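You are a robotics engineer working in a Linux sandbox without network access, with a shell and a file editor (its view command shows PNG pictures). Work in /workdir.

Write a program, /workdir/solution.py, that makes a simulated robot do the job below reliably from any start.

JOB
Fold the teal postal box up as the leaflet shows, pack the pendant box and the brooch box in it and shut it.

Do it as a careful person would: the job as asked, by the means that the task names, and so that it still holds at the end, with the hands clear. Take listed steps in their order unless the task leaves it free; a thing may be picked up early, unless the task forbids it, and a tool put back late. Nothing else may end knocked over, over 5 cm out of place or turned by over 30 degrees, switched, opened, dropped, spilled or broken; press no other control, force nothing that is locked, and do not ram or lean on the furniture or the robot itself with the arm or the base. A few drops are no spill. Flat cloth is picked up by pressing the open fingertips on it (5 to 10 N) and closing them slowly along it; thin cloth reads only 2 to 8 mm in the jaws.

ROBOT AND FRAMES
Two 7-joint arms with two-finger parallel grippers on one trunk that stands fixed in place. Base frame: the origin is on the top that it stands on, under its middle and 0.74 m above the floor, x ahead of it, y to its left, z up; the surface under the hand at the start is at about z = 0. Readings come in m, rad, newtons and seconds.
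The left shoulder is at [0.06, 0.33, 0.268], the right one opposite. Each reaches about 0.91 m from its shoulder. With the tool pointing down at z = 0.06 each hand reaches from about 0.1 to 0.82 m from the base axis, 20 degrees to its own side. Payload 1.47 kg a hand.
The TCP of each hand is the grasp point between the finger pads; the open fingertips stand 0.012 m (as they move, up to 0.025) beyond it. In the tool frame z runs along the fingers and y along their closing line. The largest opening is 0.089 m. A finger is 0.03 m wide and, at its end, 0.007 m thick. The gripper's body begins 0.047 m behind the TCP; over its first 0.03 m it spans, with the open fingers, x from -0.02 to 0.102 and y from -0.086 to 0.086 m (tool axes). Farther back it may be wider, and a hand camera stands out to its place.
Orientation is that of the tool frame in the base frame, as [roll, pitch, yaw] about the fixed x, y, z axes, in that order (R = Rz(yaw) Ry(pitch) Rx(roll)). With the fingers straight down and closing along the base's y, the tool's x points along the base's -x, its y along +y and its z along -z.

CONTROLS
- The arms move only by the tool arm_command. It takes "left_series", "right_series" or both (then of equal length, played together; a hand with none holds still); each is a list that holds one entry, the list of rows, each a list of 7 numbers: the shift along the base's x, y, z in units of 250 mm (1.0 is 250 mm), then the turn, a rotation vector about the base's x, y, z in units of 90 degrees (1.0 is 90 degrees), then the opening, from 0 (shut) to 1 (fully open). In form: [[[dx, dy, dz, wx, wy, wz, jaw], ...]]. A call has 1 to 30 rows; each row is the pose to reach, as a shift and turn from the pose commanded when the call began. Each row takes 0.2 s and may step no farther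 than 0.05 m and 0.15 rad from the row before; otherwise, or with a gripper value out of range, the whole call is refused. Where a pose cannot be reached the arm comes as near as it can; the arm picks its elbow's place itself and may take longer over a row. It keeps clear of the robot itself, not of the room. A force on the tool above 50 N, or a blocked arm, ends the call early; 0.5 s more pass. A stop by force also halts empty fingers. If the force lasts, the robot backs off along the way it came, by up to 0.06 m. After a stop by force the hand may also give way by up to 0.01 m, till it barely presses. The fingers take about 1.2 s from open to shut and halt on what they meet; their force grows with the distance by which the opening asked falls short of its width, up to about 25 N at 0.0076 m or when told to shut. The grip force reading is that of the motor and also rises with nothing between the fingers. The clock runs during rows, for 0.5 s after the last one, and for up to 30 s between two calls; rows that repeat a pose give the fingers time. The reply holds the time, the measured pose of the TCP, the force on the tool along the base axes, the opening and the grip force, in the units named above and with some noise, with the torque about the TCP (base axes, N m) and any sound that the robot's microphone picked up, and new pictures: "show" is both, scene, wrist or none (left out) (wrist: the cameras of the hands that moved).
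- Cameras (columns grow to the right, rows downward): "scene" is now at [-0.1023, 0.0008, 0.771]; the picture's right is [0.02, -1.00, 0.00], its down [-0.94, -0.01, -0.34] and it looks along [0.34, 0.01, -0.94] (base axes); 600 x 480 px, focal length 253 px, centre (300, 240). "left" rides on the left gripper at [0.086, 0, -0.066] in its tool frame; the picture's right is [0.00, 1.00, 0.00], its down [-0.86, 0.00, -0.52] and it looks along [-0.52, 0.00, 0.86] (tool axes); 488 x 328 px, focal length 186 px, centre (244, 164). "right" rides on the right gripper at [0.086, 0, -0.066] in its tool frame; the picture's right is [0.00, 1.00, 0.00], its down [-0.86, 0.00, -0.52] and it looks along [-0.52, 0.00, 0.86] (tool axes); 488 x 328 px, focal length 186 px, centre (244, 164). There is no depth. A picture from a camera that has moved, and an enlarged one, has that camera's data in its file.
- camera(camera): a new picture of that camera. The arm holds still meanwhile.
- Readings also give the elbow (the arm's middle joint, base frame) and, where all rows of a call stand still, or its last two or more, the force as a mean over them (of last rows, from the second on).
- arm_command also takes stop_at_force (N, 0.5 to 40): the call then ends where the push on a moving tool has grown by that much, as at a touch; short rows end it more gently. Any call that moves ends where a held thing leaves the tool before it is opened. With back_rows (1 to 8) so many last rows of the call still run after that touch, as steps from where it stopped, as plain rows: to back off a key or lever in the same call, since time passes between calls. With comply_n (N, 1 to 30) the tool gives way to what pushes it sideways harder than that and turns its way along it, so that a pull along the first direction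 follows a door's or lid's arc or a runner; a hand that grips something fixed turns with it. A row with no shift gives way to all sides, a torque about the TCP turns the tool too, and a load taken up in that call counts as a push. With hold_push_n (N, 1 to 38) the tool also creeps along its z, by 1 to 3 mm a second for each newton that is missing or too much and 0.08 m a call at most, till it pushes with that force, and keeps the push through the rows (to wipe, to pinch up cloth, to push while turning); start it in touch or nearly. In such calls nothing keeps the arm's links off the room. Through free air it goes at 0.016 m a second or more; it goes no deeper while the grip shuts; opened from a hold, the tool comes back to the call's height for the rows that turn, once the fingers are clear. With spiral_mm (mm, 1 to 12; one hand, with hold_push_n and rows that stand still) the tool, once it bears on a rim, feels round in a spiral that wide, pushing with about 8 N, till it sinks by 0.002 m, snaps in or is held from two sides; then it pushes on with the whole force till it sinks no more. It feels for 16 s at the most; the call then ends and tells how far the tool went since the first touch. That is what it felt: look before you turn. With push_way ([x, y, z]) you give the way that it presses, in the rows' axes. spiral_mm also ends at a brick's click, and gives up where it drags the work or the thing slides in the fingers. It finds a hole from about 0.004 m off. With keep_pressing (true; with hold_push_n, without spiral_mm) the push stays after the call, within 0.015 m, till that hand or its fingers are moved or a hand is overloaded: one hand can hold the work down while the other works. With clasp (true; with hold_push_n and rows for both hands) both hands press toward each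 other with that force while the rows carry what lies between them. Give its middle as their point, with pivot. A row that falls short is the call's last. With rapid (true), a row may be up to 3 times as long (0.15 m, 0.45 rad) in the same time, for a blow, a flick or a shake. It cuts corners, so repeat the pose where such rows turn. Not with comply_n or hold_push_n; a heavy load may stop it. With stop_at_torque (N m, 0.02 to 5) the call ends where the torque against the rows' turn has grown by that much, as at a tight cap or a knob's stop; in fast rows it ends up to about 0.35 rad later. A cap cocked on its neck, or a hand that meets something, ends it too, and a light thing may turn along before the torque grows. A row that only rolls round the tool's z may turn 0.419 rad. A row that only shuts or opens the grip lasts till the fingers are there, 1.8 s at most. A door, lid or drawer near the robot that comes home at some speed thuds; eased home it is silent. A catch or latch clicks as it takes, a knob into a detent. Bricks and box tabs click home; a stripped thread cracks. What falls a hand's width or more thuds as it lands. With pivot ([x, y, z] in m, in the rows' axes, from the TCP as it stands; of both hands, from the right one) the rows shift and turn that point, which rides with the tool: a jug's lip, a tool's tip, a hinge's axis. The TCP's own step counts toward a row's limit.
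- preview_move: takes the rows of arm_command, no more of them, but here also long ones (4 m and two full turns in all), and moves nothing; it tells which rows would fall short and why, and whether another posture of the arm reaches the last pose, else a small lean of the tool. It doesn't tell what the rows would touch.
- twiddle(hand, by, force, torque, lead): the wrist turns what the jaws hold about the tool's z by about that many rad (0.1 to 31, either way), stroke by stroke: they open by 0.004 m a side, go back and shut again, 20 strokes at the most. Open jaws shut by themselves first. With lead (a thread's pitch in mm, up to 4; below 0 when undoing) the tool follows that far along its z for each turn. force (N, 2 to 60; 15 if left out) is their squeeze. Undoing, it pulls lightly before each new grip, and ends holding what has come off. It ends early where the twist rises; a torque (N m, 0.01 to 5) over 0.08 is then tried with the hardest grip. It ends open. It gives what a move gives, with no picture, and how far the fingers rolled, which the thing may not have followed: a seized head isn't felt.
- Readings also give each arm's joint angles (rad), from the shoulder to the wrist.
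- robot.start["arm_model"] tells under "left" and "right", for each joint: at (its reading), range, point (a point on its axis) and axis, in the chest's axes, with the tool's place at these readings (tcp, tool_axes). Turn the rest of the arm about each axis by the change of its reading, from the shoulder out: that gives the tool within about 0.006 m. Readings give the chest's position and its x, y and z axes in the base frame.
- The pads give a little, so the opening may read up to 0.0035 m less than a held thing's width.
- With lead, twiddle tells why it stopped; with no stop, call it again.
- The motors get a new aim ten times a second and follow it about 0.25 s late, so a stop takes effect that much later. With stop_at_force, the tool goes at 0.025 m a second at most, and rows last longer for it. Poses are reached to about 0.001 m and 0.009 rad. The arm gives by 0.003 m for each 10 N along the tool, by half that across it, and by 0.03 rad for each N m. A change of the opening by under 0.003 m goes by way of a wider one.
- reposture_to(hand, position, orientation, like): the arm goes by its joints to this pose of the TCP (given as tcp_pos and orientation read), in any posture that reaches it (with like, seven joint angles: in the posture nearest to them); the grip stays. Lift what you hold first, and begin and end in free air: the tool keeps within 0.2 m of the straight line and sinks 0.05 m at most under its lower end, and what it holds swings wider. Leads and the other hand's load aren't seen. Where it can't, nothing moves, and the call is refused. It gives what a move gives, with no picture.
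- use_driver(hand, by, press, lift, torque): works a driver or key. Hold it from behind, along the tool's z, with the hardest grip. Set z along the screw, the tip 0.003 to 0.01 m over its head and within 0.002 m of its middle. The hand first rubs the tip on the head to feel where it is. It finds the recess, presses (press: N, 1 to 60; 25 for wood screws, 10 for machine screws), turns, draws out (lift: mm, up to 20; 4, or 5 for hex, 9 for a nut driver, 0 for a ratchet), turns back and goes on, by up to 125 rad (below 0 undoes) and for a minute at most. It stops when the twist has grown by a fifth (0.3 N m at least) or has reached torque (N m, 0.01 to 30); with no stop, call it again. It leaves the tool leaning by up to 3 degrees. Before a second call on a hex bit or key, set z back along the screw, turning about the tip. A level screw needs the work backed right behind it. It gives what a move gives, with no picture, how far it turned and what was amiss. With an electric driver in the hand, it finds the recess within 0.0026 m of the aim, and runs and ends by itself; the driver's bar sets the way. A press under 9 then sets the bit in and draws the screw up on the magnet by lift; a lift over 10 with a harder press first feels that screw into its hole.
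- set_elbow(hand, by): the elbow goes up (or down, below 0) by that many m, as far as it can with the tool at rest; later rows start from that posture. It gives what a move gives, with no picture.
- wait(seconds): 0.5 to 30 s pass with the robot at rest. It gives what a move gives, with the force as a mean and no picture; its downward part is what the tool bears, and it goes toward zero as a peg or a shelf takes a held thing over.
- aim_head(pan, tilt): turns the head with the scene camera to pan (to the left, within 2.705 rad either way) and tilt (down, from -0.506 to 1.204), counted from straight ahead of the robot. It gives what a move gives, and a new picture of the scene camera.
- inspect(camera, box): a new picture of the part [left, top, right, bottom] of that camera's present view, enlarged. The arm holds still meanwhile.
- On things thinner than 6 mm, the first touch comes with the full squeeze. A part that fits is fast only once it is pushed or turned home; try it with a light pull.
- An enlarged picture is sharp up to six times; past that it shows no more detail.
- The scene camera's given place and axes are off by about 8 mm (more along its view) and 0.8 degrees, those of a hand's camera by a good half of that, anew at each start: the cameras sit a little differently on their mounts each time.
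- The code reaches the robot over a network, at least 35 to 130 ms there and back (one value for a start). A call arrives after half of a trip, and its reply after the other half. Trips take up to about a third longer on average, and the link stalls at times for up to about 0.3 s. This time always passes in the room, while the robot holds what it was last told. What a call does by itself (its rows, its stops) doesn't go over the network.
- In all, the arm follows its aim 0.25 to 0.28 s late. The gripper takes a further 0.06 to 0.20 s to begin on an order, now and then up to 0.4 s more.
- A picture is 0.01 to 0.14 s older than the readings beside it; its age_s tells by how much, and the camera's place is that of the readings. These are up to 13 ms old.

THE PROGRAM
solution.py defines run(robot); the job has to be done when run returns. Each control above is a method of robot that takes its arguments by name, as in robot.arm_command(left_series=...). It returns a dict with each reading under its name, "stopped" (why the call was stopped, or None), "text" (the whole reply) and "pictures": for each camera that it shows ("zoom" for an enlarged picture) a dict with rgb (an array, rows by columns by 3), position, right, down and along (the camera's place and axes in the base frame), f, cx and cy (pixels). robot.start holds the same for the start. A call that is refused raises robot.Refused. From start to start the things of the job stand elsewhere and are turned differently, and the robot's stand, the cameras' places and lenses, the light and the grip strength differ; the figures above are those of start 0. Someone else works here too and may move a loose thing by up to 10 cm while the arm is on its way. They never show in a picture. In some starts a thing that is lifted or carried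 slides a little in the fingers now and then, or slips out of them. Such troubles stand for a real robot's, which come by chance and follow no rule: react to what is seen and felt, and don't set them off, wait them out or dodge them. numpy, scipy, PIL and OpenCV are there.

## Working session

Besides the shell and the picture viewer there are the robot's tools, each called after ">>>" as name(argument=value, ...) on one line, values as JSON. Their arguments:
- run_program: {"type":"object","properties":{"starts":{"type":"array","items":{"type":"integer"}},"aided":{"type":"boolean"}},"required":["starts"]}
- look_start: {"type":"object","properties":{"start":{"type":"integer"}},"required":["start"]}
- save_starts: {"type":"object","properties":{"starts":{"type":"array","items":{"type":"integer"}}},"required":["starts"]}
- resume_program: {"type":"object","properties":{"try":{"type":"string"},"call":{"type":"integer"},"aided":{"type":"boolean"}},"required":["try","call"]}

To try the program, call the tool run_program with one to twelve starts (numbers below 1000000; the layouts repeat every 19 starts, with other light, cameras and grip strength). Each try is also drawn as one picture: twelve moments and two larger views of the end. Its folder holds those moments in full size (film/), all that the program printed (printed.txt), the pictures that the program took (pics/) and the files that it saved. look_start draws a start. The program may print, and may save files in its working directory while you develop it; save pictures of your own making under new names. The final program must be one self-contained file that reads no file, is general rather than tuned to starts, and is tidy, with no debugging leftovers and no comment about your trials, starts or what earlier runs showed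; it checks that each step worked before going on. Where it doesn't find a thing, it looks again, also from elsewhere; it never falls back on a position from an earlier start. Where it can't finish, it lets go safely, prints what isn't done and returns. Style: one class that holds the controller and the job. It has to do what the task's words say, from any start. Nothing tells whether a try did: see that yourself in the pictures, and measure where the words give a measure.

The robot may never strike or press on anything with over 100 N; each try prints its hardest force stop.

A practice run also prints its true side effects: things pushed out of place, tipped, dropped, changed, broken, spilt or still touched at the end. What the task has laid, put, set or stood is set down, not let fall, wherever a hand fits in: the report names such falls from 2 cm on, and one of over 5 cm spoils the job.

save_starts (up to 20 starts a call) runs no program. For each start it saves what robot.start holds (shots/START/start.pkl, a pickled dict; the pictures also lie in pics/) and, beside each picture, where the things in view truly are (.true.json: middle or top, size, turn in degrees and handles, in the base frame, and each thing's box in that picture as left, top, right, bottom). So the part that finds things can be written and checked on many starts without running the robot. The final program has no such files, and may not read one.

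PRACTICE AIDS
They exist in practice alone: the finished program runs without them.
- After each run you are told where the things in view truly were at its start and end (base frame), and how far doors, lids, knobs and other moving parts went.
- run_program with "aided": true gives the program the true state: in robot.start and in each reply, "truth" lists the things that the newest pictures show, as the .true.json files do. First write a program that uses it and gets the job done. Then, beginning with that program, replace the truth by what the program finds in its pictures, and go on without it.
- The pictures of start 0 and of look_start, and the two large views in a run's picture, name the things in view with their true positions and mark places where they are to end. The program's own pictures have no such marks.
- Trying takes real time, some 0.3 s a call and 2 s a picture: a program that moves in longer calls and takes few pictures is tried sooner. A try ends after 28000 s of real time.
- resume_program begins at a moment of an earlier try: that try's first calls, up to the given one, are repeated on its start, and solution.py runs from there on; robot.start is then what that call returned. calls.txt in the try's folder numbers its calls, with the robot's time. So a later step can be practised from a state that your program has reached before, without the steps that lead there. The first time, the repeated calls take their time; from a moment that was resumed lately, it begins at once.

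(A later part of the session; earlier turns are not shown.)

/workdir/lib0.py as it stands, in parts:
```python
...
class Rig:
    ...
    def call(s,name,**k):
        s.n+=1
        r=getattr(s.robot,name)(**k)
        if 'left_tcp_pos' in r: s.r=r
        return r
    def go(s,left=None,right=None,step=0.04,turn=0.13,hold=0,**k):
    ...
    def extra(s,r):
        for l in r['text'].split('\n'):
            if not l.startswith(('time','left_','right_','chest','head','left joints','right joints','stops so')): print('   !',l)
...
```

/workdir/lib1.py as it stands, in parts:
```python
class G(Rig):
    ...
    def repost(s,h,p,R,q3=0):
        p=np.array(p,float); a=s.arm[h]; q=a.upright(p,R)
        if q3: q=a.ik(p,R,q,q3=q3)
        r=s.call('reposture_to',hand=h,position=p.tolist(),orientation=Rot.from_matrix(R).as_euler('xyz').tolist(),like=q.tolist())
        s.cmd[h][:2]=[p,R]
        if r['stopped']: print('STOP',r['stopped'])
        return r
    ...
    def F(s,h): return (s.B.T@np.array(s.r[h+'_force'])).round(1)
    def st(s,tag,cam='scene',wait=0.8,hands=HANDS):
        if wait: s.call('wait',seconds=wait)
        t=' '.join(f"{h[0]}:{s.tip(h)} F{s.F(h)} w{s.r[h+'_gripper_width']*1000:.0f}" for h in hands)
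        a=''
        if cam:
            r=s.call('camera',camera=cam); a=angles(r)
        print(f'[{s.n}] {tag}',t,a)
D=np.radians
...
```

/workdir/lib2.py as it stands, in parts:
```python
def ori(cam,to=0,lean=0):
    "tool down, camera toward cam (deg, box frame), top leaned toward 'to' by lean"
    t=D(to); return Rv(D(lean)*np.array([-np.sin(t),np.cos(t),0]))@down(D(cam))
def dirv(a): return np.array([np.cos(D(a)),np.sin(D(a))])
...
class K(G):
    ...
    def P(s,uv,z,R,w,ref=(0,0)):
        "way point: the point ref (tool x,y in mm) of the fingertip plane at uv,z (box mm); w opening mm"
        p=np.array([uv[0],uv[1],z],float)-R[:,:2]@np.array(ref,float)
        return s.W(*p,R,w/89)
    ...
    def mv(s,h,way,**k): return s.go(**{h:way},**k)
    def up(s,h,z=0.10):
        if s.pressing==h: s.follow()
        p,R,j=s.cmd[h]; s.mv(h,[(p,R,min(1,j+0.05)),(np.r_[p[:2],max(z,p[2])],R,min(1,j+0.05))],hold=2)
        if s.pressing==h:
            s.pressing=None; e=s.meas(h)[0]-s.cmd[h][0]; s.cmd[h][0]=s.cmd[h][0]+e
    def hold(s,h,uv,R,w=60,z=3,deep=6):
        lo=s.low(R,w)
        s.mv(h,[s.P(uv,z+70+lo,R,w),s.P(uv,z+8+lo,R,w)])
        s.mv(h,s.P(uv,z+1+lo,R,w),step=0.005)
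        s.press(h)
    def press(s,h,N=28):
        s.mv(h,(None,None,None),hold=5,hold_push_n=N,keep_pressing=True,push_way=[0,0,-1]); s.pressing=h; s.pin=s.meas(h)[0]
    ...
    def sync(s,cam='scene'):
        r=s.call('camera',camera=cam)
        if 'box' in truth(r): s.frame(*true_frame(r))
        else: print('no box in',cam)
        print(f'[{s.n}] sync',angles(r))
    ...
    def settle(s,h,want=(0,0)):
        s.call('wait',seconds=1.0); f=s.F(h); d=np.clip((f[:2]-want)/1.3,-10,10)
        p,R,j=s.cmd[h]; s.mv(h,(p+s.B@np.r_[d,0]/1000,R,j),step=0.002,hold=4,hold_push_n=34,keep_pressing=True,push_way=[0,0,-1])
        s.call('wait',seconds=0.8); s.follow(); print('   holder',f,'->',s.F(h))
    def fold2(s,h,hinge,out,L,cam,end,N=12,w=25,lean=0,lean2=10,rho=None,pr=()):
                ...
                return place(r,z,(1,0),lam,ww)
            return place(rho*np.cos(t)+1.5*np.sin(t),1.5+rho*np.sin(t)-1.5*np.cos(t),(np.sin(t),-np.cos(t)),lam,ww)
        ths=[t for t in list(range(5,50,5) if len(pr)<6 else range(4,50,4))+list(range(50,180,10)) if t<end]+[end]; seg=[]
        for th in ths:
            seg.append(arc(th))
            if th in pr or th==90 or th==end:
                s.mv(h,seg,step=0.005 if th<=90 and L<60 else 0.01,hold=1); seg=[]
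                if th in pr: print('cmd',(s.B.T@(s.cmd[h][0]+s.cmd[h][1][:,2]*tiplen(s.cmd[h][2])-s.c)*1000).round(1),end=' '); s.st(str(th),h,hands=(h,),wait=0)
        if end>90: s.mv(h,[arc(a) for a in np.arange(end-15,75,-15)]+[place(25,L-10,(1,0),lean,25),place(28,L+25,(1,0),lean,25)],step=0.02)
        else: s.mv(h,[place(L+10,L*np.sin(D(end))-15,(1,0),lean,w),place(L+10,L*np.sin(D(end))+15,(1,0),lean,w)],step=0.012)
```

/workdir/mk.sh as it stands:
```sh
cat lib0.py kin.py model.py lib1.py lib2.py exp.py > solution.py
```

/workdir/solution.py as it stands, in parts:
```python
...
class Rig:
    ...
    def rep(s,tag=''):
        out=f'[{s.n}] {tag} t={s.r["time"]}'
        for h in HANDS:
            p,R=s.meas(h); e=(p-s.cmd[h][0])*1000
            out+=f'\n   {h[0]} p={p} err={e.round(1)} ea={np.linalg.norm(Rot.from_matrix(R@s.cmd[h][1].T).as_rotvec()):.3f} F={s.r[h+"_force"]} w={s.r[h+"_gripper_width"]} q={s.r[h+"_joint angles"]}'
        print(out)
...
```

>>> resume_program(try="035_start18", call=148, aided=true)

```text
start 18: the program ran to its end; ended at 460 s after 99 calls; force stops 0; side effects: postal lid is still touched; picture: runs/039_start18/film.png
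truly, at the start (base frame, m): teal postal box middle [0.188, -0.045, 0.002], turned 101.0 degrees; pendant box middle [0.24, -0.261, 0.009], turned -153.0 degrees; teal postal box inside top [0.186, -0.045, 0.003], turned 101.0 degrees; brooch box middle [0.301, 0.28, 0.009], turned 22.0 degrees; teal postal box left front ear middle [0.297, -0.135, 0.002], turned to -0.0 degrees (shut 90.0, open 0.0); teal postal box inner wall middle [0.324, -0.018, 0.002], turned to -0.0 degrees (shut 90.0, open 0.0); teal postal box right front ear middle [0.255, 0.079, 0.002], turned to -0.0 degrees (shut 90.0, open 0.0); teal postal box wall top middle [0.299, -0.023, 0.002], turned to -0.0 degrees (shut 90.0, open 0.0); teal postal box front wall middle [0.273, -0.028, 0.002], turned to -0.0 degrees (shut 90.0, open 0.0); teal postal box left side middle [0.209, -0.152, 0.002], turned to 0.0 degrees (shut 90.0, open 0.0); teal postal box right side middle [0.167, 0.062, 0.002], turned to 0.0 degrees (shut 90.0, open 0.0); teal postal box left back ear middle [0.125, -0.169, 0.002], turned to 0.0 degrees (shut 90.0, open 0.0); teal postal box back wall middle [0.103, -0.062, 0.002], turned to -0.0 degrees (shut 90.0, open 0.0); teal postal box right back ear middle [0.082, 0.045, 0.002], turned to 0.0 degrees (shut 90.0, open 0.0)
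truly, at the end (base frame, m): teal postal box middle [0.306, -0.159, 0.002], turned -2.0 degrees; pendant box middle [0.238, -0.269, 0.009], turned -152.0 degrees; teal postal box inside top [0.306, -0.158, 0.003], turned -2.0 degrees; brooch box middle [0.301, 0.28, 0.009], turned 22.0 degrees; teal postal box lid flap middle [0.307, -0.129, 0.148], turned to 89.7 degrees (shut 90.0, open 0.0); teal postal box lid middle [0.309, -0.093, 0.097], turned to 46.3 degrees (shut 90.0, open 0.0); teal postal box left lid wing middle [0.226, -0.106, 0.095], turned to 90.7 degrees (shut 90.0, open 0.0); teal postal box right lid wing middle [0.39, -0.113, 0.095], turned to 88.5 degrees (shut 90.0, open 0.0); teal postal box wall top middle [0.304, -0.22, 0.047], turned to 84.3 degrees (shut 90.0, open 0.0); teal postal box front wall middle [0.304, -0.224, 0.024], turned to 89.4 degrees (shut 90.0, open 0.0); teal postal box back wall middle [0.309, -0.085, 0.022], turned to 62.1 degrees (shut 90.0, open 0.0); teal postal box inner wall middle [0.304, -0.217, 0.025], turned to 94.7 degrees (shut 90.0, open 0.0); teal postal box left back ear middle [0.247, -0.095, 0.024], turned to 87.5 degrees (shut 90.0, open 0.0); teal postal box right back ear middle [0.37, -0.1, 0.024], turned to 87.3 degrees (shut 90.0, open 0.0); teal postal box left side middle [0.219, -0.156, 0.024], turned to 88.8 degrees (shut 90.0, open 0.0); teal postal box right side middle [0.393, -0.163, 0.024], turned to 88.8 degrees (shut 90.0, open 0.0)
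truly, parts that move: teal postal box left front ear turns from 90 (shut) to 0 (open) degrees: -0 at the start, -0 to 89.6 on the way, 89.6 at the end; teal postal box inner wall turns from 90 (shut) to 0 (open) degrees: -0 at the start, -0 to 97.9 on the way, 94.7 at the end; teal postal box right front ear turns from 90 (shut) to 0 (open) degrees: -0 at the start, -0 to -0 on the way, -0 at the end; teal postal box wall top turns from 90 (shut) to 0 (open) degrees: -0 at the start, -0 to 84.3 on the way, 84.3 at the end; teal postal box front wall turns from 90 (shut) to 0 (open) degrees: -0 at the start, -0 to 90.5 on the way, 89.4 at the end; teal postal box left side turns from 90 (shut) to 0 (open) degrees: 0 at the start, 0 to 88.8 on the way, 88.8 at the end; teal postal box right side turns from 90 (shut) to 0 (open) degrees: 0 at the start, 0 to 88.8 on the way, 88.8 at the end; teal postal box left back ear turns from 90 (shut) to 0 (open) degrees: 0 at the start, 0 to 108.2 on the way, 87.5 at the end
[1] sync bw=15, iw=98, lbe=87, lfe=90, ls=89, rbe=86, rs=89, wt=81 | 305 -83 2 y0 t0
[5] sync  | 305 -83 2 y0 t0
   holder [-3.4  5.2 27.1] -> [-11.5   3.6  36.3]
   bite edge -0.8 f 8.0 z 3.8 now -1.0
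[21] sync rwing=89 | 306 -83 2 y0 t0
   holder [-7.6 -8.6 30.3] -> [ 3.2 -3.4 33. ]
   bite edge 1.6 f 19.8 z 0.2 now 1.2
[37] sync fw=89, lwing=91 | 305 -83 2 y0 t0
   holder [-4.8 -8.3 28.8] -> [-4.1 -7.5 34.5]
   bite edge 0.5 f 20.4 z 0.0 now 0.3
[55] sync lf=90 | 306 -83 2 y0 t0
[60] holder l:[ -1.2 269.7  61.5] F[-0.2 -0.6  0.3] w25 r:[  3.8 -71.   45. ] F[-4.  -2.1 14.3] w61  | 306 -83 2 y0 t0
[65] 88 l:[ -1.1  85.7 149.6] F[ 0.9  0.7 -0.2] w25 bw=80, lbe=89, lid=10, rbe=89 | 307 -82 3 y0 t2
[68] 35 l:[ -0.3  39.3 102.3] F[0.2 0.  1.5] w25 bw=91, lid=34 | 307 -82 2 y0 t0
[71] 62 l:[ 0.1 22.9 72.6] F[-0.1  2.1  0.6] w25 r:[  4.3 -70.2  44.7] F[-2.8 -0.8 15. ] w61 lid=61 | 307 -82 2 y0 t0
[74] (70,) l:[ 0.7  3.4 73.1] F[0.6 3.4 3.2] w25 r:[  4.3 -70.6  44.7] F[-2.2 -2.3 15.2] w61 lbe=90, lid=68, lf=94, rbe=90 | 307 -82 2 y0 t0
[77] (75,) l:[ 1.1 -0.1 70.8] F[0.2 6.4 6.2] w25 r:[  4.3 -70.6  44.7] F[-2.1 -2.4 16.2] w61 lid=71, lf=96 | 307 -82 2 y0 t0
[80] (80,) l:[ 1.7 -0.8 70.5] F[-1.2 11.1 15.9] w26 r:[  4.4 -70.8  44.7] F[-2.6 -2.5 15.1] w61 lbe=108, rbe=108 | 307 -83 2 y0 t0
[84] free l:[ 0.9 -5.1 70.9] F[-0.3  3.4 12.3] w26 r:[  -0.6 -197.7  106.6] F[ 0.7 -0.7  0.2] w30 lbe=101, rbe=101 | 307 -87 2 y0 t0
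[87] (85,) l:[ 2.4 -7.1 70.6] F[-2.2  6.7 21.7] w26  | 308 -89 1 y0 t0
[90] (90,) l:[ 2.7 -7.5 70.3] F[-4.3  7.4 30.2] w26 iw=96, wt=83 | 309 -89 1 y0 t0
[93] pressed l:[ 2.7 -7.8 70.3] F[-4.8  6.8 31.7] w26  | 309 -90 1 y0 t0
[96] end l:[ -0.8  -5.4 126.5] F[0.3 0.9 1.4] w30 r:[  -0.5 -197.7  106.6] F[0.6 0.1 0.1] w30 bw=62, lbe=88, lid=46, lf=90, rbe=87 | 306 -159 2 y-2 t0
[99] end   | 306 -159 2 y-2 t0
```

View /workdir/runs/039_start18/film.png

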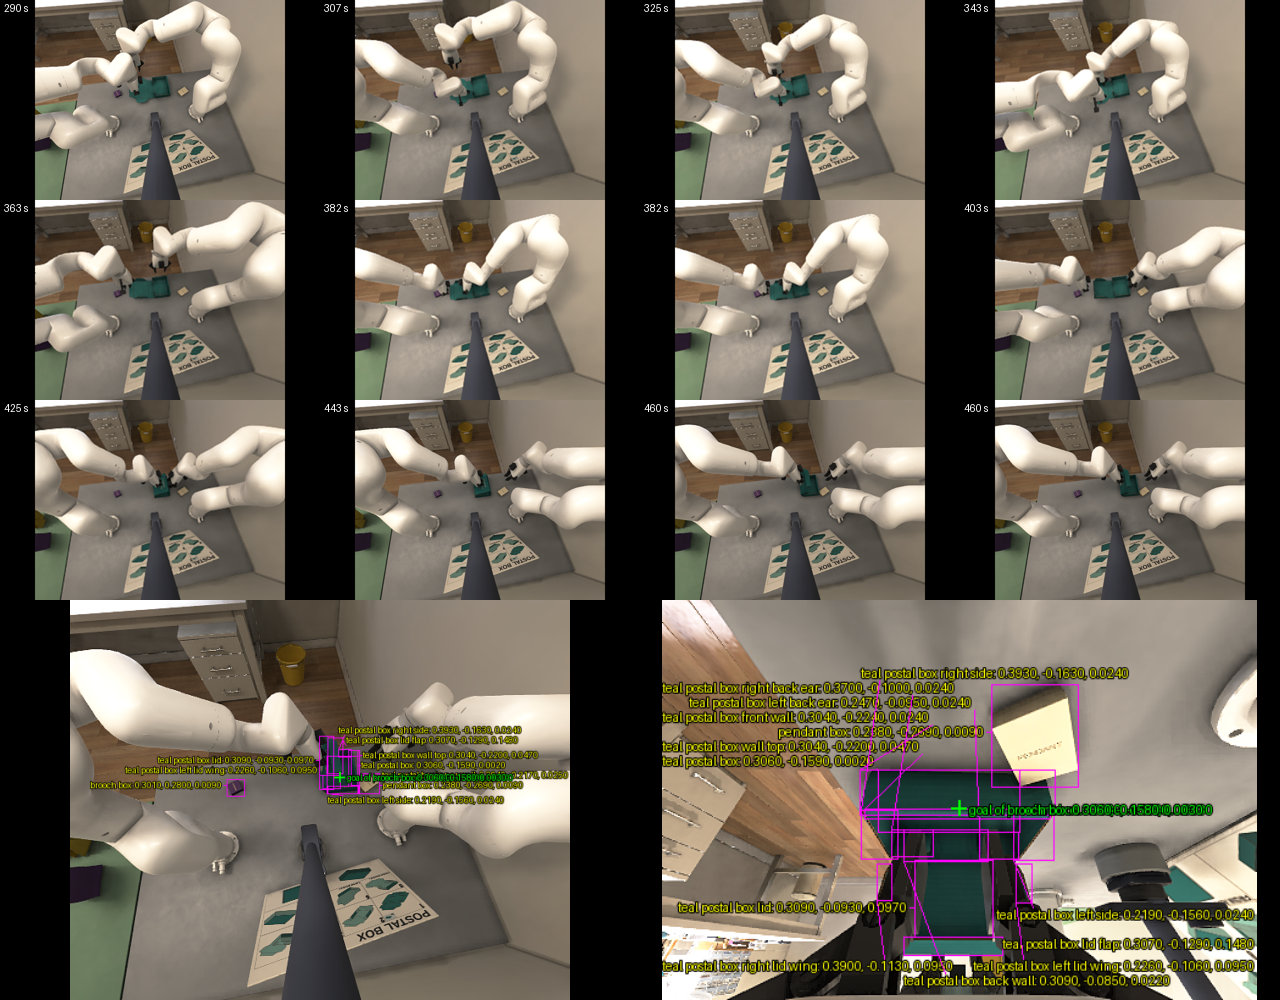

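```bash
cd /workdir; ls runs/039_start18/pics; cat tile.py
```

```text
188_right.json
188_right.png
189_right.json
189_right.png
193_right.json
193_right.png
211_right.json
211_right.png
228_left.json
228_left.png
248_left.json
248_left.png
254_right.json
254_right.png
259_right.json
259_right.png
262_right.json
262_right.png
265_right.json
265_right.png
269_right.json
269_right.png
272_right.json
272_right.png
275_right.json
275_right.png
279_right.json
279_right.png
282_right.json
282_right.png
285_right.json
285_right.png
288_scene.json
288_scene.png
291_right.json
291_right.png
294_scene.json
294_scene.png
import sys
from PIL import Image
out=sys.argv[1]; cols=int(sys.argv[2]); ims=[Image.open(f).convert('RGB') for f in sys.argv[3:]]
w=max(i.width for i in ims); h=max(i.height for i in ims)
M=Image.new('RGB',(w*cols,h*((len(ims)+cols-1)//cols)))
for k,i in enumerate(ims): M.paste(i,(k%cols*w,k//cols*h))
M.save(out)
```

```bash
cd /workdir; P=runs/039_start18/pics; python3 tile.py pics/a.png 3 $P/265_right.png $P/269_right.png $P/272_right.png $P/279_right.png $P/282_right.png $P/285_right.png; tail -45 runs/039_start18/calls.txt | tr '\n' ';' | cut -c1-1200
```

```text
203 399.5 s camera;204 402.2 s arm_command;205 403.2 s arm_command;206 405.0 s arm_command;207 406.4 s wait;208 406.4 s camera;209 407.6 s arm_command;210 411.4 s arm_command;211 414.8 s arm_command;212 416.2 s wait;213 416.3 s camera;214 418.5 s arm_command;215 419.9 s wait;216 419.9 s camera;217 421.8 s arm_command;218 423.2 s wait;219 423.2 s camera;220 424.8 s arm_command;221 426.2 s wait;222 426.3 s camera;223 427.3 s arm_command;224 428.6 s wait;225 428.7 s camera;226 429.7 s arm_command;227 431.1 s wait;228 431.2 s camera;229 432.6 s arm_command;230 433.9 s arm_command;231 435.3 s wait;232 435.4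 s camera;233 436.4 s arm_command;234 437.8 s wait;235 437.8 s camera;236 438.8 s arm_command;237 440.2 s wait;238 440.3 s camera;239 441.7 s arm_command;240 443.1 s wait;241 443.1 s camera;242 445.9 s arm_command;243 447.3 s wait;244 447.3 s camera;245 457.9 s wait;246 459.3 s wait;247 459.6 s camera;
```

View /workdir/pics/a.png

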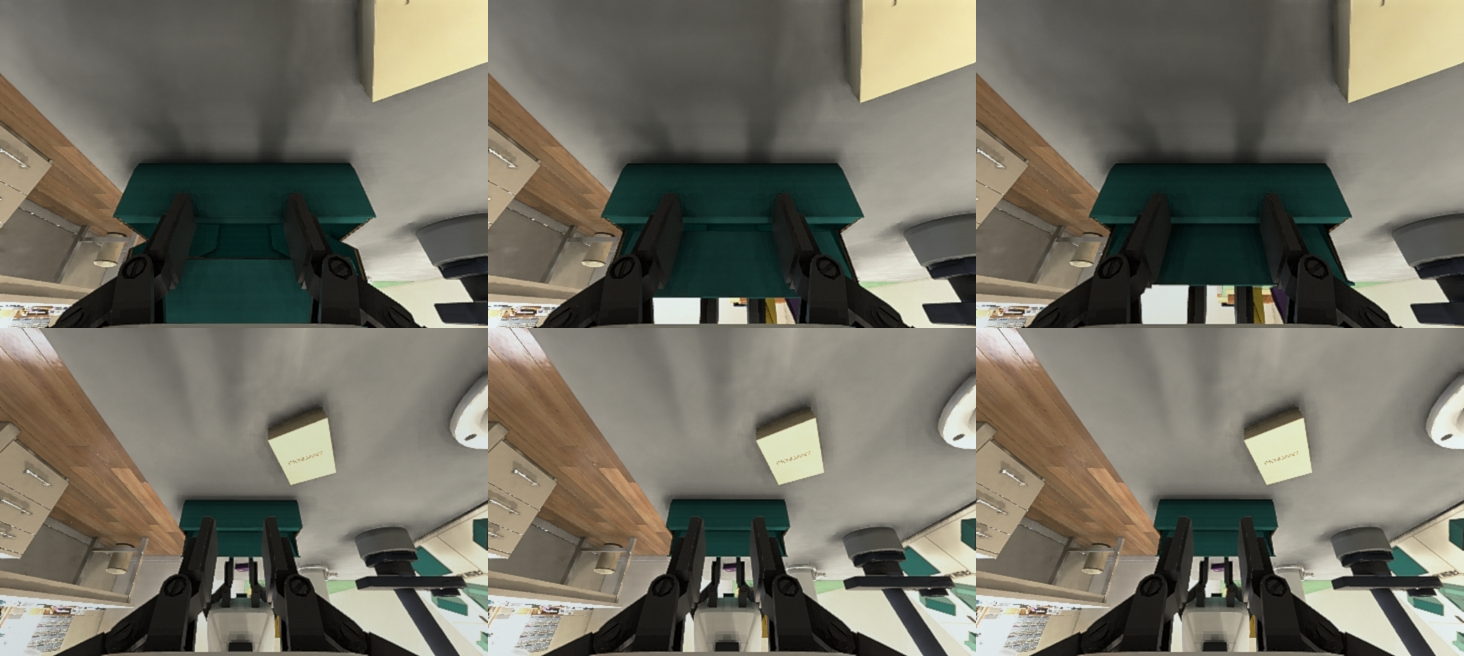

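```bash
cd /workdir
cat > exp.py <<'EOF'
def run(robot):
    g=K(robot); g.sync('left')
    h,o='left','right'; w=25
    R=ori(-90,270,25)
    g.mv(o,[g.P((0,-65),120,R,60),g.P((0,-65),56,R,60)]); g.mv(o,g.P((0,-65),50,R,60),step=0.003); g.press(o,12); g.st('holder',None)
    def corner(b,l,r=119.2): return np.array([64,1.5])+45.3*dirv(b)+r*dirv(b+l)+1.5*dirv(b+l-90)
    def pt(v,z,R): return g.P((0,v),z,R,w,(-15,0))
    def edge(b,dep,d=0):
        c=corner(b,0); return pt(c[0]-d,c[1]-dep,ori(90))
    g.mv(h,[pt(240,80,ori(90)),pt(240,8,ori(90))])
    g.mv(h,[edge(14,32,2),edge(20,28,2),edge(30,24,2),edge(40,20)],step=0.008)
    g.mv(h,[edge(50,18),edge(60,16),edge(70,16),edge(80,16),edge(88,16)],step=0.012)
    def lid(a,r,lean,b=88):
        m=dirv(a); d=dirv(a+90); H=np.array([64,1.5])+45.3*dirv(b)
        c=H+r*d+m*(1.5+15*abs(np.cos(D(a+lean))))
        return g.P((0,c[0]),c[1],ori(90,90,lean),w)
    g.mv(h,[lid(*x) for x in ((5,102,0),(15,100,5),(25,98,10),(35,96,15),(45,95,20),(55,95,25,86),(62,95,25,85))],step=0.012); g.st('62',o)
    for aa in ((70,),(75,),(80,)):
        g.mv(h,[lid(a,95,25,85) for a in aa],step=0.004); g.extra(g.r); g.st(str(aa),o)
    p,R,j=g.cmd[o]; g.mv(o,(p+g.B@[0,-0.012,0.012],R,j+0.05),step=0.005)
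    g.mv(o,g.P((0,-170),80,ori(-90,270,25),60)); g.pressing=None; g.st('free',o)
    for aa in ((84,),(88,),(90,)):
        g.mv(h,[lid(a,97,25,90) for a in aa],step=0.003); g.extra(g.r); g.st(str(aa),o,hands=(h,))
    g.mv(h,lid(91.5,97,25,90),step=0.002,hold=3); g.extra(g.r); g.st('pressed',o,hands=(h,))
    for a in (86,78,70):
        g.mv(h,lid(a,97,25,90),step=0.003,hold=1); g.extra(g.r); g.st('back %d'%a,o,hands=(h,))
    g.call('wait',seconds=10); g.st('end','scene',hands=(h,))
EOF
sh mk.sh
```

```text
(no output)
```

>>> resume_program(try="039_start18", call=203, aided=true)

```text
start 18: the program ran to its end; ended at 467 s after 51 calls; force stops 0; side effects: postal lid is still touched; picture: runs/040_start18/film.png
truly, at the start (base frame, m): teal postal box middle [0.188, -0.045, 0.002], turned 101.0 degrees; pendant box middle [0.24, -0.261, 0.009], turned -153.0 degrees; teal postal box inside top [0.186, -0.045, 0.003], turned 101.0 degrees; brooch box middle [0.301, 0.28, 0.009], turned 22.0 degrees; teal postal box left front ear middle [0.297, -0.135, 0.002], turned to -0.0 degrees (shut 90.0, open 0.0); teal postal box inner wall middle [0.324, -0.018, 0.002], turned to -0.0 degrees (shut 90.0, open 0.0); teal postal box right front ear middle [0.255, 0.079, 0.002], turned to -0.0 degrees (shut 90.0, open 0.0); teal postal box wall top middle [0.299, -0.023, 0.002], turned to -0.0 degrees (shut 90.0, open 0.0); teal postal box front wall middle [0.273, -0.028, 0.002], turned to -0.0 degrees (shut 90.0, open 0.0); teal postal box left side middle [0.209, -0.152, 0.002], turned to 0.0 degrees (shut 90.0, open 0.0); teal postal box right side middle [0.167, 0.062, 0.002], turned to 0.0 degrees (shut 90.0, open 0.0); teal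 postal box left back ear middle [0.125, -0.169, 0.002], turned to 0.0 degrees (shut 90.0, open 0.0); teal postal box back wall middle [0.103, -0.062, 0.002], turned to -0.0 degrees (shut 90.0, open 0.0); teal postal box right back ear middle [0.082, 0.045, 0.002], turned to 0.0 degrees (shut 90.0, open 0.0)
truly, at the end (base frame, m): teal postal box middle [0.306, -0.09, 0.002], turned 0.0 degrees; pendant box middle [0.24, -0.261, 0.009], turned -153.0 degrees; teal postal box inside top [0.306, -0.089, 0.003], turned 0.0 degrees; brooch box middle [0.301, 0.28, 0.009], turned 22.0 degrees; teal postal box lid middle [0.306, -0.078, 0.067], turned to 74.7 degrees (shut 90.0, open 0.0); teal postal box lid flap middle [0.307, -0.139, 0.071], turned to 90.0 degrees (shut 90.0, open 0.0); teal postal box wall top middle [0.307, -0.151, 0.047], turned to 81.2 degrees (shut 90.0, open 0.0); teal postal box inner wall middle [0.307, -0.148, 0.025], turned to 97.8 degrees (shut 90.0, open 0.0); teal postal box left lid wing middle [0.225, -0.086, 0.052], turned to 90.5 degrees (shut 90.0, open 0.0); teal postal box front wall middle [0.307, -0.155, 0.024], turned to 89.4 degrees (shut 90.0, open 0.0); teal postal box right lid wing middle [0.388, -0.086, 0.052], turned to 90.4 degrees (shut 90.0, open 0.0); teal postal box back wall middle [0.306, -0.024, 0.024], turned to 84.8 degrees (shut 90.0, open 0.0); teal postal box left side middle [0.22, -0.091, 0.024], turned to 89.3 degrees (shut 90.0, open 0.0); teal postal box left back ear middle [0.245, -0.029, 0.024], turned to 89.2 degrees (shut 90.0, open 0.0); teal postal box right back ear middle [0.368, -0.029, 0.024], turned to 89.2 degrees (shut 90.0, open 0.0)
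truly, parts that move: teal postal box left front ear turns from 90 (shut) to 0 (open) degrees: -0 at the start, -0 to 89.6 on the way, 89.6 at the end; teal postal box inner wall turns from 90 (shut) to 0 (open) degrees: -0 at the start, -0 to 97.9 on the way, 97.8 at the end; teal postal box right front ear turns from 90 (shut) to 0 (open) degrees: -0 at the start, -0 to -0 on the way, -0 at the end; teal postal box wall top turns from 90 (shut) to 0 (open) degrees: -0 at the start, -0 to 81.2 on the way, 81.2 at the end; teal postal box front wall turns from 90 (shut) to 0 (open) degrees: -0 at the start, -0 to 90.4 on the way, 89.4 at the end; teal postal box left side turns from 90 (shut) to 0 (open) degrees: 0 at the start, 0 to 89.3 on the way, 89.3 at the end; teal postal box right side turns from 90 (shut) to 0 (open) degrees: 0 at the start, 0 to 89.3 on the way, 89.3 at the end; teal postal box left back ear turns from 90 (shut) to 0 (open) degrees: 0 at the start, 0 to 90.1 on the way, 89.2 at the end
[1] sync bw=14, fw=89, iw=98, lbe=87, lwing=91, ls=89, lf=90, rbe=86, rwing=90, rs=89, wt=81 | 305 -84 2 y0 t0
[5] holder l:[ -0.8 270.9  61.9] F[ 0.  -0.7 -0.3] w25 r:[  3.4 -63.9  47.3] F[-3.7 -2.9 10.6] w60 
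[11] 62 l:[ -1.1 -14.4  94.6] F[0.2 1.  1.3] w25 r:[  4.2 -63.8  47.1] F[-2.5 -1.9 12.9] w60 bw=90, lbe=90, lid=60, rbe=90 | 306 -83 2 y0 t0
[14] (70,) l:[ -0.3 -20.1  83.4] F[-0.4  1.2  3.6] w25 r:[  4.3 -64.   47. ] F[-1.6 -1.9 12.3] w60 lid=67, lf=105 | 306 -83 2 y0 t0
[17] (75,) l:[ -0.2 -22.4  75.2] F[0.6 0.9 0.7] w25 r:[  4.3 -64.   47. ] F[-2.  -2.2 12. ] w60 lid=74 | 306 -83 2 y0 t0
[20] (80,) l:[ -0.3 -24.   69.3] F[0.2 1.1 2.6] w25 r:[  4.3 -64.   47. ] F[-1.  -2.  11.5] w60 lid=78, lf=109 | 306 -83 2 y0 t0
STOP 21 stopped in row 3 (right hand): the held thing left the tool; the comma
     [-0.4, -0.1, 1.2] [0.7, 0.0, 0.2]
[27] free l:[ -0.3 -24.2  67.5] F[ 0.6 -1.3  0.3] w25 r:[   1.7 -171.3   75.6] F[ 0.4 -0.3  0.2] w60 lid=80, lf=97 | 306 -84 2 y0 t0
[30] (84,) l:[  0.1 -30.4  63.3] F[-1.2  0.   0.8] w25 lid=83 | 307 -88 2 y0 t0
[33] (88,) l:[  0.6 -32.1  56.4] F[ 0.3 -0.5  1.3] w25 lid=88, lf=92 | 307 -89 2 y0 t0
[36] (90,) l:[  0.5 -31.9  53.8] F[ 0.1 -0.2  2.3] w25 lid=90, lf=90 | 307 -89 2 y0 t0
[39] pressed l:[  0.5 -32.1  51.8] F[-0.4 -0.2  1.5] w25  | 307 -89 2 y0 t0
[42] back 86 l:[  0.5 -31.8  59.1] F[-0.3  0.3  0.9] w25 bw=88 | 307 -89 2 y0 t0
[45] back 78 l:[ -0.2 -29.3  71.5] F[-0.3  0.7  0.3] w25 bw=86, lid=82, lf=92 | 306 -89 2 y0 t0
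[48] back 70 l:[  0.1 -25.4  81.9] F[0.3 0.6 0.1] w25 lid=75, lf=90 | 306 -90 2 y0 t0
[51] end l:[  0.1 -25.4  82. ] F[ 1.   0.7 -0.2] w25  | 306 -90 2 y0 t0
```

```bash
cd /workdir
cp exp.py exp_close.py; cat > exp.py <<'EOF'
def run(robot):
    g=K(robot); g.sync('right')
    h,o='left','right'; w=25
    def lid(a,r,lean,b=88):
        m=dirv(a); d=dirv(a+90); H=np.array([64,1.5])+45.3*dirv(b)
        c=H+r*d+m*(1.5+15*abs(np.cos(D(a+lean))))
        return g.P((0,c[0]),c[1],ori(90,90,lean),w)
    for a in (93,95,97):
        g.mv(h,lid(a,97,25,90),step=0.002,hold=3); g.extra(g.r); g.st('pressed %d'%a,o,hands=(h,))
    for a in (88,80):
        g.mv(h,lid(a,97,25,90),step=0.003,hold=1); g.st('back %d'%a,o,hands=(h,))
    g.mv(h,lid(93,97,25,90),step=0.003,hold=3)
    for i in range(4): g.call('wait',seconds=30); print(g.F(h))
    for a,b in ((86,90),(78,88),(70,84),(62,78),(55,70),(50,60)):
        g.mv(h,lid(a+b-90,97,25,b),step=0.004,hold=1); g.st('back %d'%a,o,hands=(h,))
EOF
sh mk.sh
```

```text
(no output)
```

>>> resume_program(try="040_start18", call=242, aided=true)

```text
start 18: the program ran to its end; ended at 607 s after 39 calls; force stops 0; side effects: none; picture: runs/041_start18/film.png
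truly, at the start (base frame, m): teal postal box middle [0.188, -0.045, 0.002], turned 101.0 degrees; pendant box middle [0.24, -0.261, 0.009], turned -153.0 degrees; teal postal box inside top [0.186, -0.045, 0.003], turned 101.0 degrees; brooch box middle [0.301, 0.28, 0.009], turned 22.0 degrees; teal postal box left front ear middle [0.297, -0.135, 0.002], turned to -0.0 degrees (shut 90.0, open 0.0); teal postal box inner wall middle [0.324, -0.018, 0.002], turned to -0.0 degrees (shut 90.0, open 0.0); teal postal box right front ear middle [0.255, 0.079, 0.002], turned to -0.0 degrees (shut 90.0, open 0.0); teal postal box wall top middle [0.299, -0.023, 0.002], turned to -0.0 degrees (shut 90.0, open 0.0); teal postal box front wall middle [0.273, -0.028, 0.002], turned to -0.0 degrees (shut 90.0, open 0.0); teal postal box left side middle [0.209, -0.152, 0.002], turned to 0.0 degrees (shut 90.0, open 0.0); teal postal box right side middle [0.167, 0.062, 0.002], turned to 0.0 degrees (shut 90.0, open 0.0); teal postal box left back ear middle [0.125, -0.169, 0.002], turned to 0.0 degrees (shut 90.0, open 0.0); teal postal box back wall middle [0.103, -0.062, 0.002], turned to -0.0 degrees (shut 90.0, open 0.0); teal postal box right back ear middle [0.082, 0.045, 0.002], turned to 0.0 degrees (shut 90.0, open 0.0)
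truly, at the end (base frame, m): teal postal box middle [0.307, -0.096, 0.002], turned 0.0 degrees; pendant box middle [0.24, -0.261, 0.009], turned -153.0 degrees; teal postal box inside top [0.307, -0.095, 0.003], turned 0.0 degrees; brooch box middle [0.301, 0.28, 0.009], turned 22.0 degrees; teal postal box lid flap middle [0.307, -0.064, 0.141], turned to 90.0 degrees (shut 90.0, open 0.0); teal postal box lid middle [0.307, -0.026, 0.093], turned to 57.8 degrees (shut 90.0, open 0.0); teal postal box left lid wing middle [0.225, -0.042, 0.089], turned to 90.1 degrees (shut 90.0, open 0.0); teal postal box right lid wing middle [0.389, -0.043, 0.089], turned to 90.0 degrees (shut 90.0, open 0.0); teal postal box wall top middle [0.307, -0.157, 0.047], turned to 81.3 degrees (shut 90.0, open 0.0); teal postal box front wall middle [0.307, -0.161, 0.024], turned to 89.4 degrees (shut 90.0, open 0.0); teal postal box back wall middle [0.307, -0.019, 0.02], turned to 52.8 degrees (shut 90.0, open 0.0); teal postal box inner wall middle [0.307, -0.154, 0.025], turned to 97.7 degrees (shut 90.0, open 0.0); teal postal box left back ear middle [0.246, -0.034, 0.024], turned to 87.5 degrees (shut 90.0, open 0.0); teal postal box right back ear middle [0.368, -0.035, 0.024], turned to 87.3 degrees (shut 90.0, open 0.0); teal postal box left side middle [0.22, -0.096, 0.024], turned to 89.6 degrees (shut 90.0, open 0.0); teal postal box right side middle [0.393, -0.097, 0.024], turned to 89.6 degrees (shut 90.0, open 0.0)
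truly, parts that move: teal postal box left front ear turns from 90 (shut) to 0 (open) degrees: -0 at the start, -0 to -0 on the way, -0 at the end; teal postal box inner wall turns from 90 (shut) to 0 (open) degrees: -0 at the start, -0 to 97.9 on the way, 97.7 at the end; teal postal box right front ear turns from 90 (shut) to 0 (open) degrees: -0 at the start, -0 to -0 on the way, -0 at the end; teal postal box wall top turns from 90 (shut) to 0 (open) degrees: -0 at the start, -0 to 81.3 on the way, 81.3 at the end; teal postal box front wall turns from 90 (shut) to 0 (open) degrees: -0 at the start, -0 to 89.4 on the way, 89.4 at the end; teal postal box left side turns from 90 (shut) to 0 (open) degrees: 0 at the start, 0 to 89.6 on the way, 89.6 at the end; teal postal box right side turns from 90 (shut) to 0 (open) degrees: 0 at the start, 0 to 89.6 on the way, 89.6 at the end; teal postal box left back ear turns from 90 (shut) to 0 (open) degrees: 0 at the start, 0 to 90.1 on the way, 87.5 at the end
[1] sync bw=90, fw=89, iw=98, lbe=90, lwing=90, ls=89, lid=92, lf=90, rbe=90, rwing=90, rs=89, wt=81 | 307 -90 2 y0 t0
[4] pressed 93 l:[ -0.9 -33.5  51.3] F[0.4 0.8 1.3] w25  | 307 -93 2 y0 t0
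[7] pressed 95 l:[ -0.7 -33.5  49.9] F[-0.5  0.8  3.7] w25  | 307 -93 2 y0 t0
[10] pressed 97 l:[ -0.7 -33.6  49.7] F[-1.7  0.4  8.4] w25  | 307 -93 2 y0 t0
[13] back 88 l:[  0.3 -32.   57.6] F[ 0.6  0.4 -0.2] w25 bw=88, lid=90 | 307 -92 2 y0 t0
[16] back 80 l:[ -0.5 -30.3  69.4] F[-0.8 -0.8  1.4] w25 bw=86, lid=83, lf=92 | 307 -92 2 y0 t0
[ 0.5 -1.2  0.7]
[ 1.2 -0.4  1.3]
[ 0.3 -0.7  0.8]
[0.5 0.2 1. ]
[24] back 86 l:[ -0.7 -31.2  60.8] F[0.7 0.7 0.9] w25 lid=89, lf=90 | 307 -92 2 y0 t0
[27] back 78 l:[ -1.4 -27.4  75.2] F[ 0.  -0.4  0.9] w25 lid=80, lf=92 | 307 -92 2 y0 t0
[30] back 70 l:[ -0.9 -18.2  90.4] F[-0.5  0.4  0.6] w25 bw=84, lid=70, lf=90 | 307 -93 2 y0 t0
[33] back 62 l:[ -0.4   3.  111.9] F[ 0.8 -0.1 -0.4] w25 bw=78, lid=61 | 307 -94 2 y0 t0
[36] back 55 l:[ -0.5  31.5 129.2] F[0.6 0.  0. ] w25 bw=63, lbe=88, rbe=88 | 307 -96 2 y0 t0
[39] back 50 l:[ -0.3  65.5 136.9] F[-1.   0.  -0.3] w25 bw=53, lid=58 | 307 -96 2 y0 t0
```

```bash
cd /workdir
sed -i 's/place(25,L-10,(1,0),lean,25),place(28,L+25,(1,0),lean,25)/place(32,L-10,(1,0),lean,25),place(36,L+25,(1,0),lean,25)/' lib2.py
cat > exp.py <<'EOF'
def run(robot):
    g=K(robot); g.sync('right')
    g.go(right=g.P((40,-100),200,ori(-45),45),left=g.P((-60,181),130,ori(90),45))
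    g.mv('right',[g.P((120,0),200,ori(0),45),g.P((130,181),130,ori(0),25)])
    g.repost('left',*g.P((-50,172),110,ori(180),36)[:2]); g.sync('right')
    g.hold('left',(-40,172),ori(180,180,12),w=60); g.settle('left',(-6,0))
    g.fold2('right',(82,181),0,36.5,0,95,lean2=0)
    g.up('left'); g.sync('right')
    g.go(right=g.P((50,172),110,ori(0),60),left=g.P((-140,181),110,ori(180),25))
    g.hold('right',(40,172),ori(0,0,12)); g.settle('right',(6,0))
    g.fold2('left',(-82,181),180,36.5,180,95,lean2=0)
    g.up('right'); g.sync('left')
    g.go(right=g.P((60,0),150,ori(0),60),left=g.P((-40,240),150,ori(180),25))
    g.repost('left',*g.P((0,286),130,ori(90),25)[:2]); g.mv('right',g.P((0,100),150,ori(-90),60))
    h,o='left','right'; w=25
    g.hold(o,(0,145),ori(-90,-90,18)); g.settle(o,(0,-6))
    g.fold2(h,(0,227),90,37,90,130,lean2=15)
    g.up(o,0.15); g.sync(h)
    g.repost('left',*g.P((-55,260),110,ori(180),25)[:2]); g.mv('right',g.P((40,-75),150,ori(0),25)); g.sync(o)
    R=ori(0,270,25)
    g.mv(o,[g.P((50,-64),110,R,0),g.P((50,-64),56,R,0)]); g.mv(o,g.P((50,-64),50,R,0),step=0.003); g.press(o,12); g.st('holder',None)
    def hinge(b): return np.array([64,1.5])+45.3*dirv(b)
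    def pt(v,z,lean=0): return g.P((-55,v),z,ori(180,90,lean),0)
    def edge(b,dep,d=0):
        c=hinge(b)+119.2*dirv(b)+1.5*dirv(b-90); return pt(c[0]-d+7,c[1]-dep)
    g.mv(h,[pt(250,80),pt(250,12)])
    g.mv(h,[edge(14,28,2),edge(20,24,2),edge(30,20,2),edge(40,18)],step=0.008)
    g.mv(h,[edge(50,16),edge(60,14),edge(70,14),edge(80,14),edge(88,14)],step=0.012); g.st('88',o,hands=(h,))
    def face(a,s,b=90): return hinge(b)+s*dirv(a+90)+1.5*dirv(a)
    g.mv(h,[pt(*(face(a,s)+[6.5,0])) for a,s in ((5,102),(15,100),(25,98),(38,95))],step=0.012); g.st('38',o)
    p,R,j=g.cmd[o]; g.mv(o,(p+g.B@[0,-0.012,0.02],R,0.06),step=0.005); g.pressing=None
    g.mv(o,g.P((70,-110),100,ori(0),10)); g.st('free',o)
EOF
sh mk.sh
```

```text
(no output)
```

>>> resume_program(try="035_start18", call=148, aided=true)

```text
start 18: the program ran to its end; ended at 425 s after 74 calls; force stops 0; side effects: postal lid is still touched; picture: runs/042_start18/film.png
truly, at the start (base frame, m): teal postal box middle [0.188, -0.045, 0.002], turned 101.0 degrees; pendant box middle [0.24, -0.261, 0.009], turned -153.0 degrees; teal postal box inside top [0.186, -0.045, 0.003], turned 101.0 degrees; brooch box middle [0.301, 0.28, 0.009], turned 22.0 degrees; teal postal box left front ear middle [0.297, -0.135, 0.002], turned to -0.0 degrees (shut 90.0, open 0.0); teal postal box inner wall middle [0.324, -0.018, 0.002], turned to -0.0 degrees (shut 90.0, open 0.0); teal postal box right front ear middle [0.255, 0.079, 0.002], turned to -0.0 degrees (shut 90.0, open 0.0); teal postal box wall top middle [0.299, -0.023, 0.002], turned to -0.0 degrees (shut 90.0, open 0.0); teal postal box front wall middle [0.273, -0.028, 0.002], turned to -0.0 degrees (shut 90.0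, open 0.0); teal postal box left side middle [0.209, -0.152, 0.002], turned to 0.0 degrees (shut 90.0, open 0.0); teal postal box right side middle [0.167, 0.062, 0.002], turned to 0.0 degrees (shut 90.0, open 0.0); teal postal box left back ear middle [0.125, -0.169, 0.002], turned to 0.0 degrees (shut 90.0, open 0.0); teal postal box back wall middle [0.103, -0.062, 0.002], turned to -0.0 degrees (shut 90.0, open 0.0); teal postal box right back ear middle [0.082, 0.045, 0.002], turned to 0.0 degrees (shut 90.0, open 0.0)
truly, at the end (base frame, m): teal postal box middle [0.307, -0.087, 0.002], turned 2.0 degrees; pendant box middle [0.24, -0.261, 0.009], turned -153.0 degrees; teal postal box inside top [0.307, -0.086, 0.003], turned 2.0 degrees; brooch box middle [0.301, 0.28, 0.009], turned 22.0 degrees; teal postal box lid flap middle [0.308, -0.099, 0.126], turned to 64.7 degrees (shut 90.0, open 0.0); teal postal box left lid wing middle [0.212, -0.057, 0.081], turned to 44.8 degrees (shut 90.0, open 0.0); teal postal box lid middle [0.305, -0.043, 0.087], turned to 66.9 degrees (shut 90.0, open 0.0); teal postal box wall top middle [0.309, -0.148, 0.047], turned to 81.3 degrees (shut 90.0, open 0.0); teal postal box front wall middle [0.309, -0.152, 0.024], turned to 89.4 degrees (shut 90.0, open 0.0); teal postal box inner wall middle [0.309, -0.144, 0.025], turned to 97.7 degrees (shut 90.0, open 0.0); teal postal box left side middle [0.22, -0.09, 0.024], turned to 88.8 degrees (shut 90.0, open 0.0); teal postal box left back ear middle [0.243, -0.028, 0.024], turned to 87.3 degrees (shut 90.0, open 0.0); teal postal box right side middle [0.394, -0.084, 0.024], turned to 88.8 degrees (shut 90.0, open 0.0); teal postal box back wall middle [0.304, -0.013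, 0.022], turned to 64.3 degrees (shut 90.0, open 0.0); teal postal box right lid wing middle [0.4, -0.05, 0.081], turned to 44.7 degrees (shut 90.0, open 0.0); teal postal box right back ear middle [0.366, -0.023, 0.024], turned to 87.3 degrees (shut 90.0, open 0.0)
truly, parts that move: teal postal box left front ear turns from 90 (shut) to 0 (open) degrees: -0 at the start, -0 to 89.6 on the way, 89.6 at the end; teal postal box inner wall turns from 90 (shut) to 0 (open) degrees: -0 at the start, -0 to 97.9 on the way, 97.7 at the end; teal postal box right front ear turns from 90 (shut) to 0 (open) degrees: -0 at the start, -0 to -0 on the way, -0 at the end; teal postal box wall top turns from 90 (shut) to 0 (open) degrees: -0 at the start, -0 to 81.3 on the way, 81.3 at the end; teal postal box front wall turns from 90 (shut) to 0 (open) degrees: -0 at the start, -0 to 90.6 on the way, 89.4 at the end; teal postal box left side turns from 90 (shut) to 0 (open) degrees: 0 at the start, 0 to 88.8 on the way, 88.8 at the end; teal postal box right side turns from 90 (shut) to 0 (open) degrees: 0 at the start, 0 to 88.8 on the way, 88.8 at the end; teal postal box left back ear turns from 90 (shut) to 0 (open) degrees: 0 at the start, 0 to 87.3 on the way, 87.3 at the end
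[1] sync bw=15, iw=98, lbe=87, lfe=90, ls=89, rbe=86, rs=89, wt=81 | 305 -83 2 y0 t0
[5] sync  | 305 -83 2 y0 t0
   holder [-4.4  4.8 27. ] -> [-9.4  2.7 33.6]
   bite edge -0.1 f 9.2 z 3.8 now -0.5
[21] sync rwing=45 | 306 -83 2 y0 t0
   holder [-6.1 -8.4 26.6] -> [ 1.6 -3.  33.7]
   bite edge 1.4 f 17.4 z 0.5 now 0.6
[37] sync fw=89, lwing=45 | 305 -83 2 y0 t0
   holder [-5.5 -9.4 28.6] -> [-3.2 -6.2 34.8]
   bite edge 0.9 f 20.2 z 0.3 now 0.6
[55] sync lf=64 | 305 -84 2 y0 t0
[58] sync  | 305 -84 2 y0 t0
[62] holder l:[-55.3 259.7 110. ] F[-0.8  0.8  0. ] w25 r:[ 53.5 -63.3  47.4] F[-3.7 -1.2 11.9] w0 
[67] 88 l:[-56.6  77.9 152.3] F[-1.6  0.9  1.4] w0 bw=58, lid=38, lf=66 | 307 -87 2 y2 t0
[70] 38 l:[-54.6  14.2 124.3] F[ 0.7 -0.2  1. ] w0 r:[ 56.7 -64.4  47.6] F[ 1.8 -3.9 11.5] w0 bw=64, lid=67 | 307 -87 2 y2 t0
[74] free l:[-54.6  14.2 124.1] F[-0.5  0.7  1.1] w0 r:[  72.5 -109.1   91. ] F[-0.1  0.   0.4] w10  | 307 -87 2 y2 t0
```

```bash
cd /workdir
cat > exp.py <<'EOF'
def hinge(b): return np.array([64,1.5])+45.3*dirv(b)
def face(a,s,b=90): return hinge(b)+s*dirv(a+90)+1.5*dirv(a)
def run(robot):
    g=K(robot); g.sync('left')
    h,o='left','right'
    R=ori(-90,270,25)
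    g.mv(o,[g.P((0,-68),120,R,60),g.P((0,-68),56,R,60)]); g.mv(o,g.P((0,-68),50,R,60),step=0.003); g.press(o,15); g.st('holder',None)
    def pt(v,z,lean=0,u=-40): return g.P((u,v),z,ori(90,90,lean),25,(-15,0))
    def edge(b,dep,d=0,lean=0):
        c=hinge(b)+119.2*dirv(b)+1.5*dirv(b-90); return pt(c[0]-d+dep*np.tan(D(lean)),c[1]-dep,lean)
    g.mv(h,[pt(240,80),pt(240,8)])
    g.mv(h,[edge(14,32,2),edge(20,28,2),edge(30,24,2),edge(40,20)],step=0.008)
    g.mv(h,[edge(50,18),edge(60,16),edge(70,16,0,5),edge(78,18,0,10),edge(86,20,0,15)],step=0.012); g.st('86',o,hands=(h,))
    g.mv(h,[pt(80,120,20),pt(76,90,20)],step=0.012); g.st('low',o,hands=(h,))
    g.mv(h,[pt(*face(0,40),20),pt(*face(20,44),15),pt(*face(38,48),10)],step=0.008); g.st('38',o)
    p,R,j=g.cmd[o]; g.mv(o,(p+g.B@[0,-0.012,0.02],R,j+0.06),step=0.005); g.pressing=None
    g.mv(o,[g.P((20,-130),110,ori(-90),60),g.P((140,-90),130,ori(0),60)]); g.sync(o)
    def V(su,a,s,u2,dz=0,psi=48,w=60,b=90):
        c=face(a,s,b); return g.P((su*(u2-w*np.sin(D(psi))),c[0]),c[1]+dz,ori(90-su*(90-psi)),w,(-15,-su*w/2))
    g.mv(o,[V(1,38,52,150,30),V(1,38,52,116,12)]); g.mv(o,V(1,38,52,116),step=0.005); g.st('B on',None)
    g.mv(h,[pt(55,110,10),pt(60,130,0,-130)]); g.mv(h,V(-1,38,52,150,30)); g.mv(h,V(-1,38,52,116,12)); g.mv(h,V(-1,38,52,116),step=0.005); g.st('A on',h); g.rep()
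    def both(L,**k): g.go(left=[V(-1,*x) for x in L],right=[V(1,*x) for x in L],**k)
    both([(38,52,100),(38,52,82.5)],step=0.005,hold=1); g.st('squeezed','scene')
    both([(45,52,82.5),(52,54,82.5),(60,56,82.5)],step=0.004,hold=1); g.st('60','scene')
EOF
sh mk.sh; python3 -c "
from solution import *
for su in (1,-1):
    R=ori(90-su*42); print(su,R[:2,1]*(-su))"
```

```text
1 [-0.7431  0.6691]
-1 [0.7431 0.6691]
```

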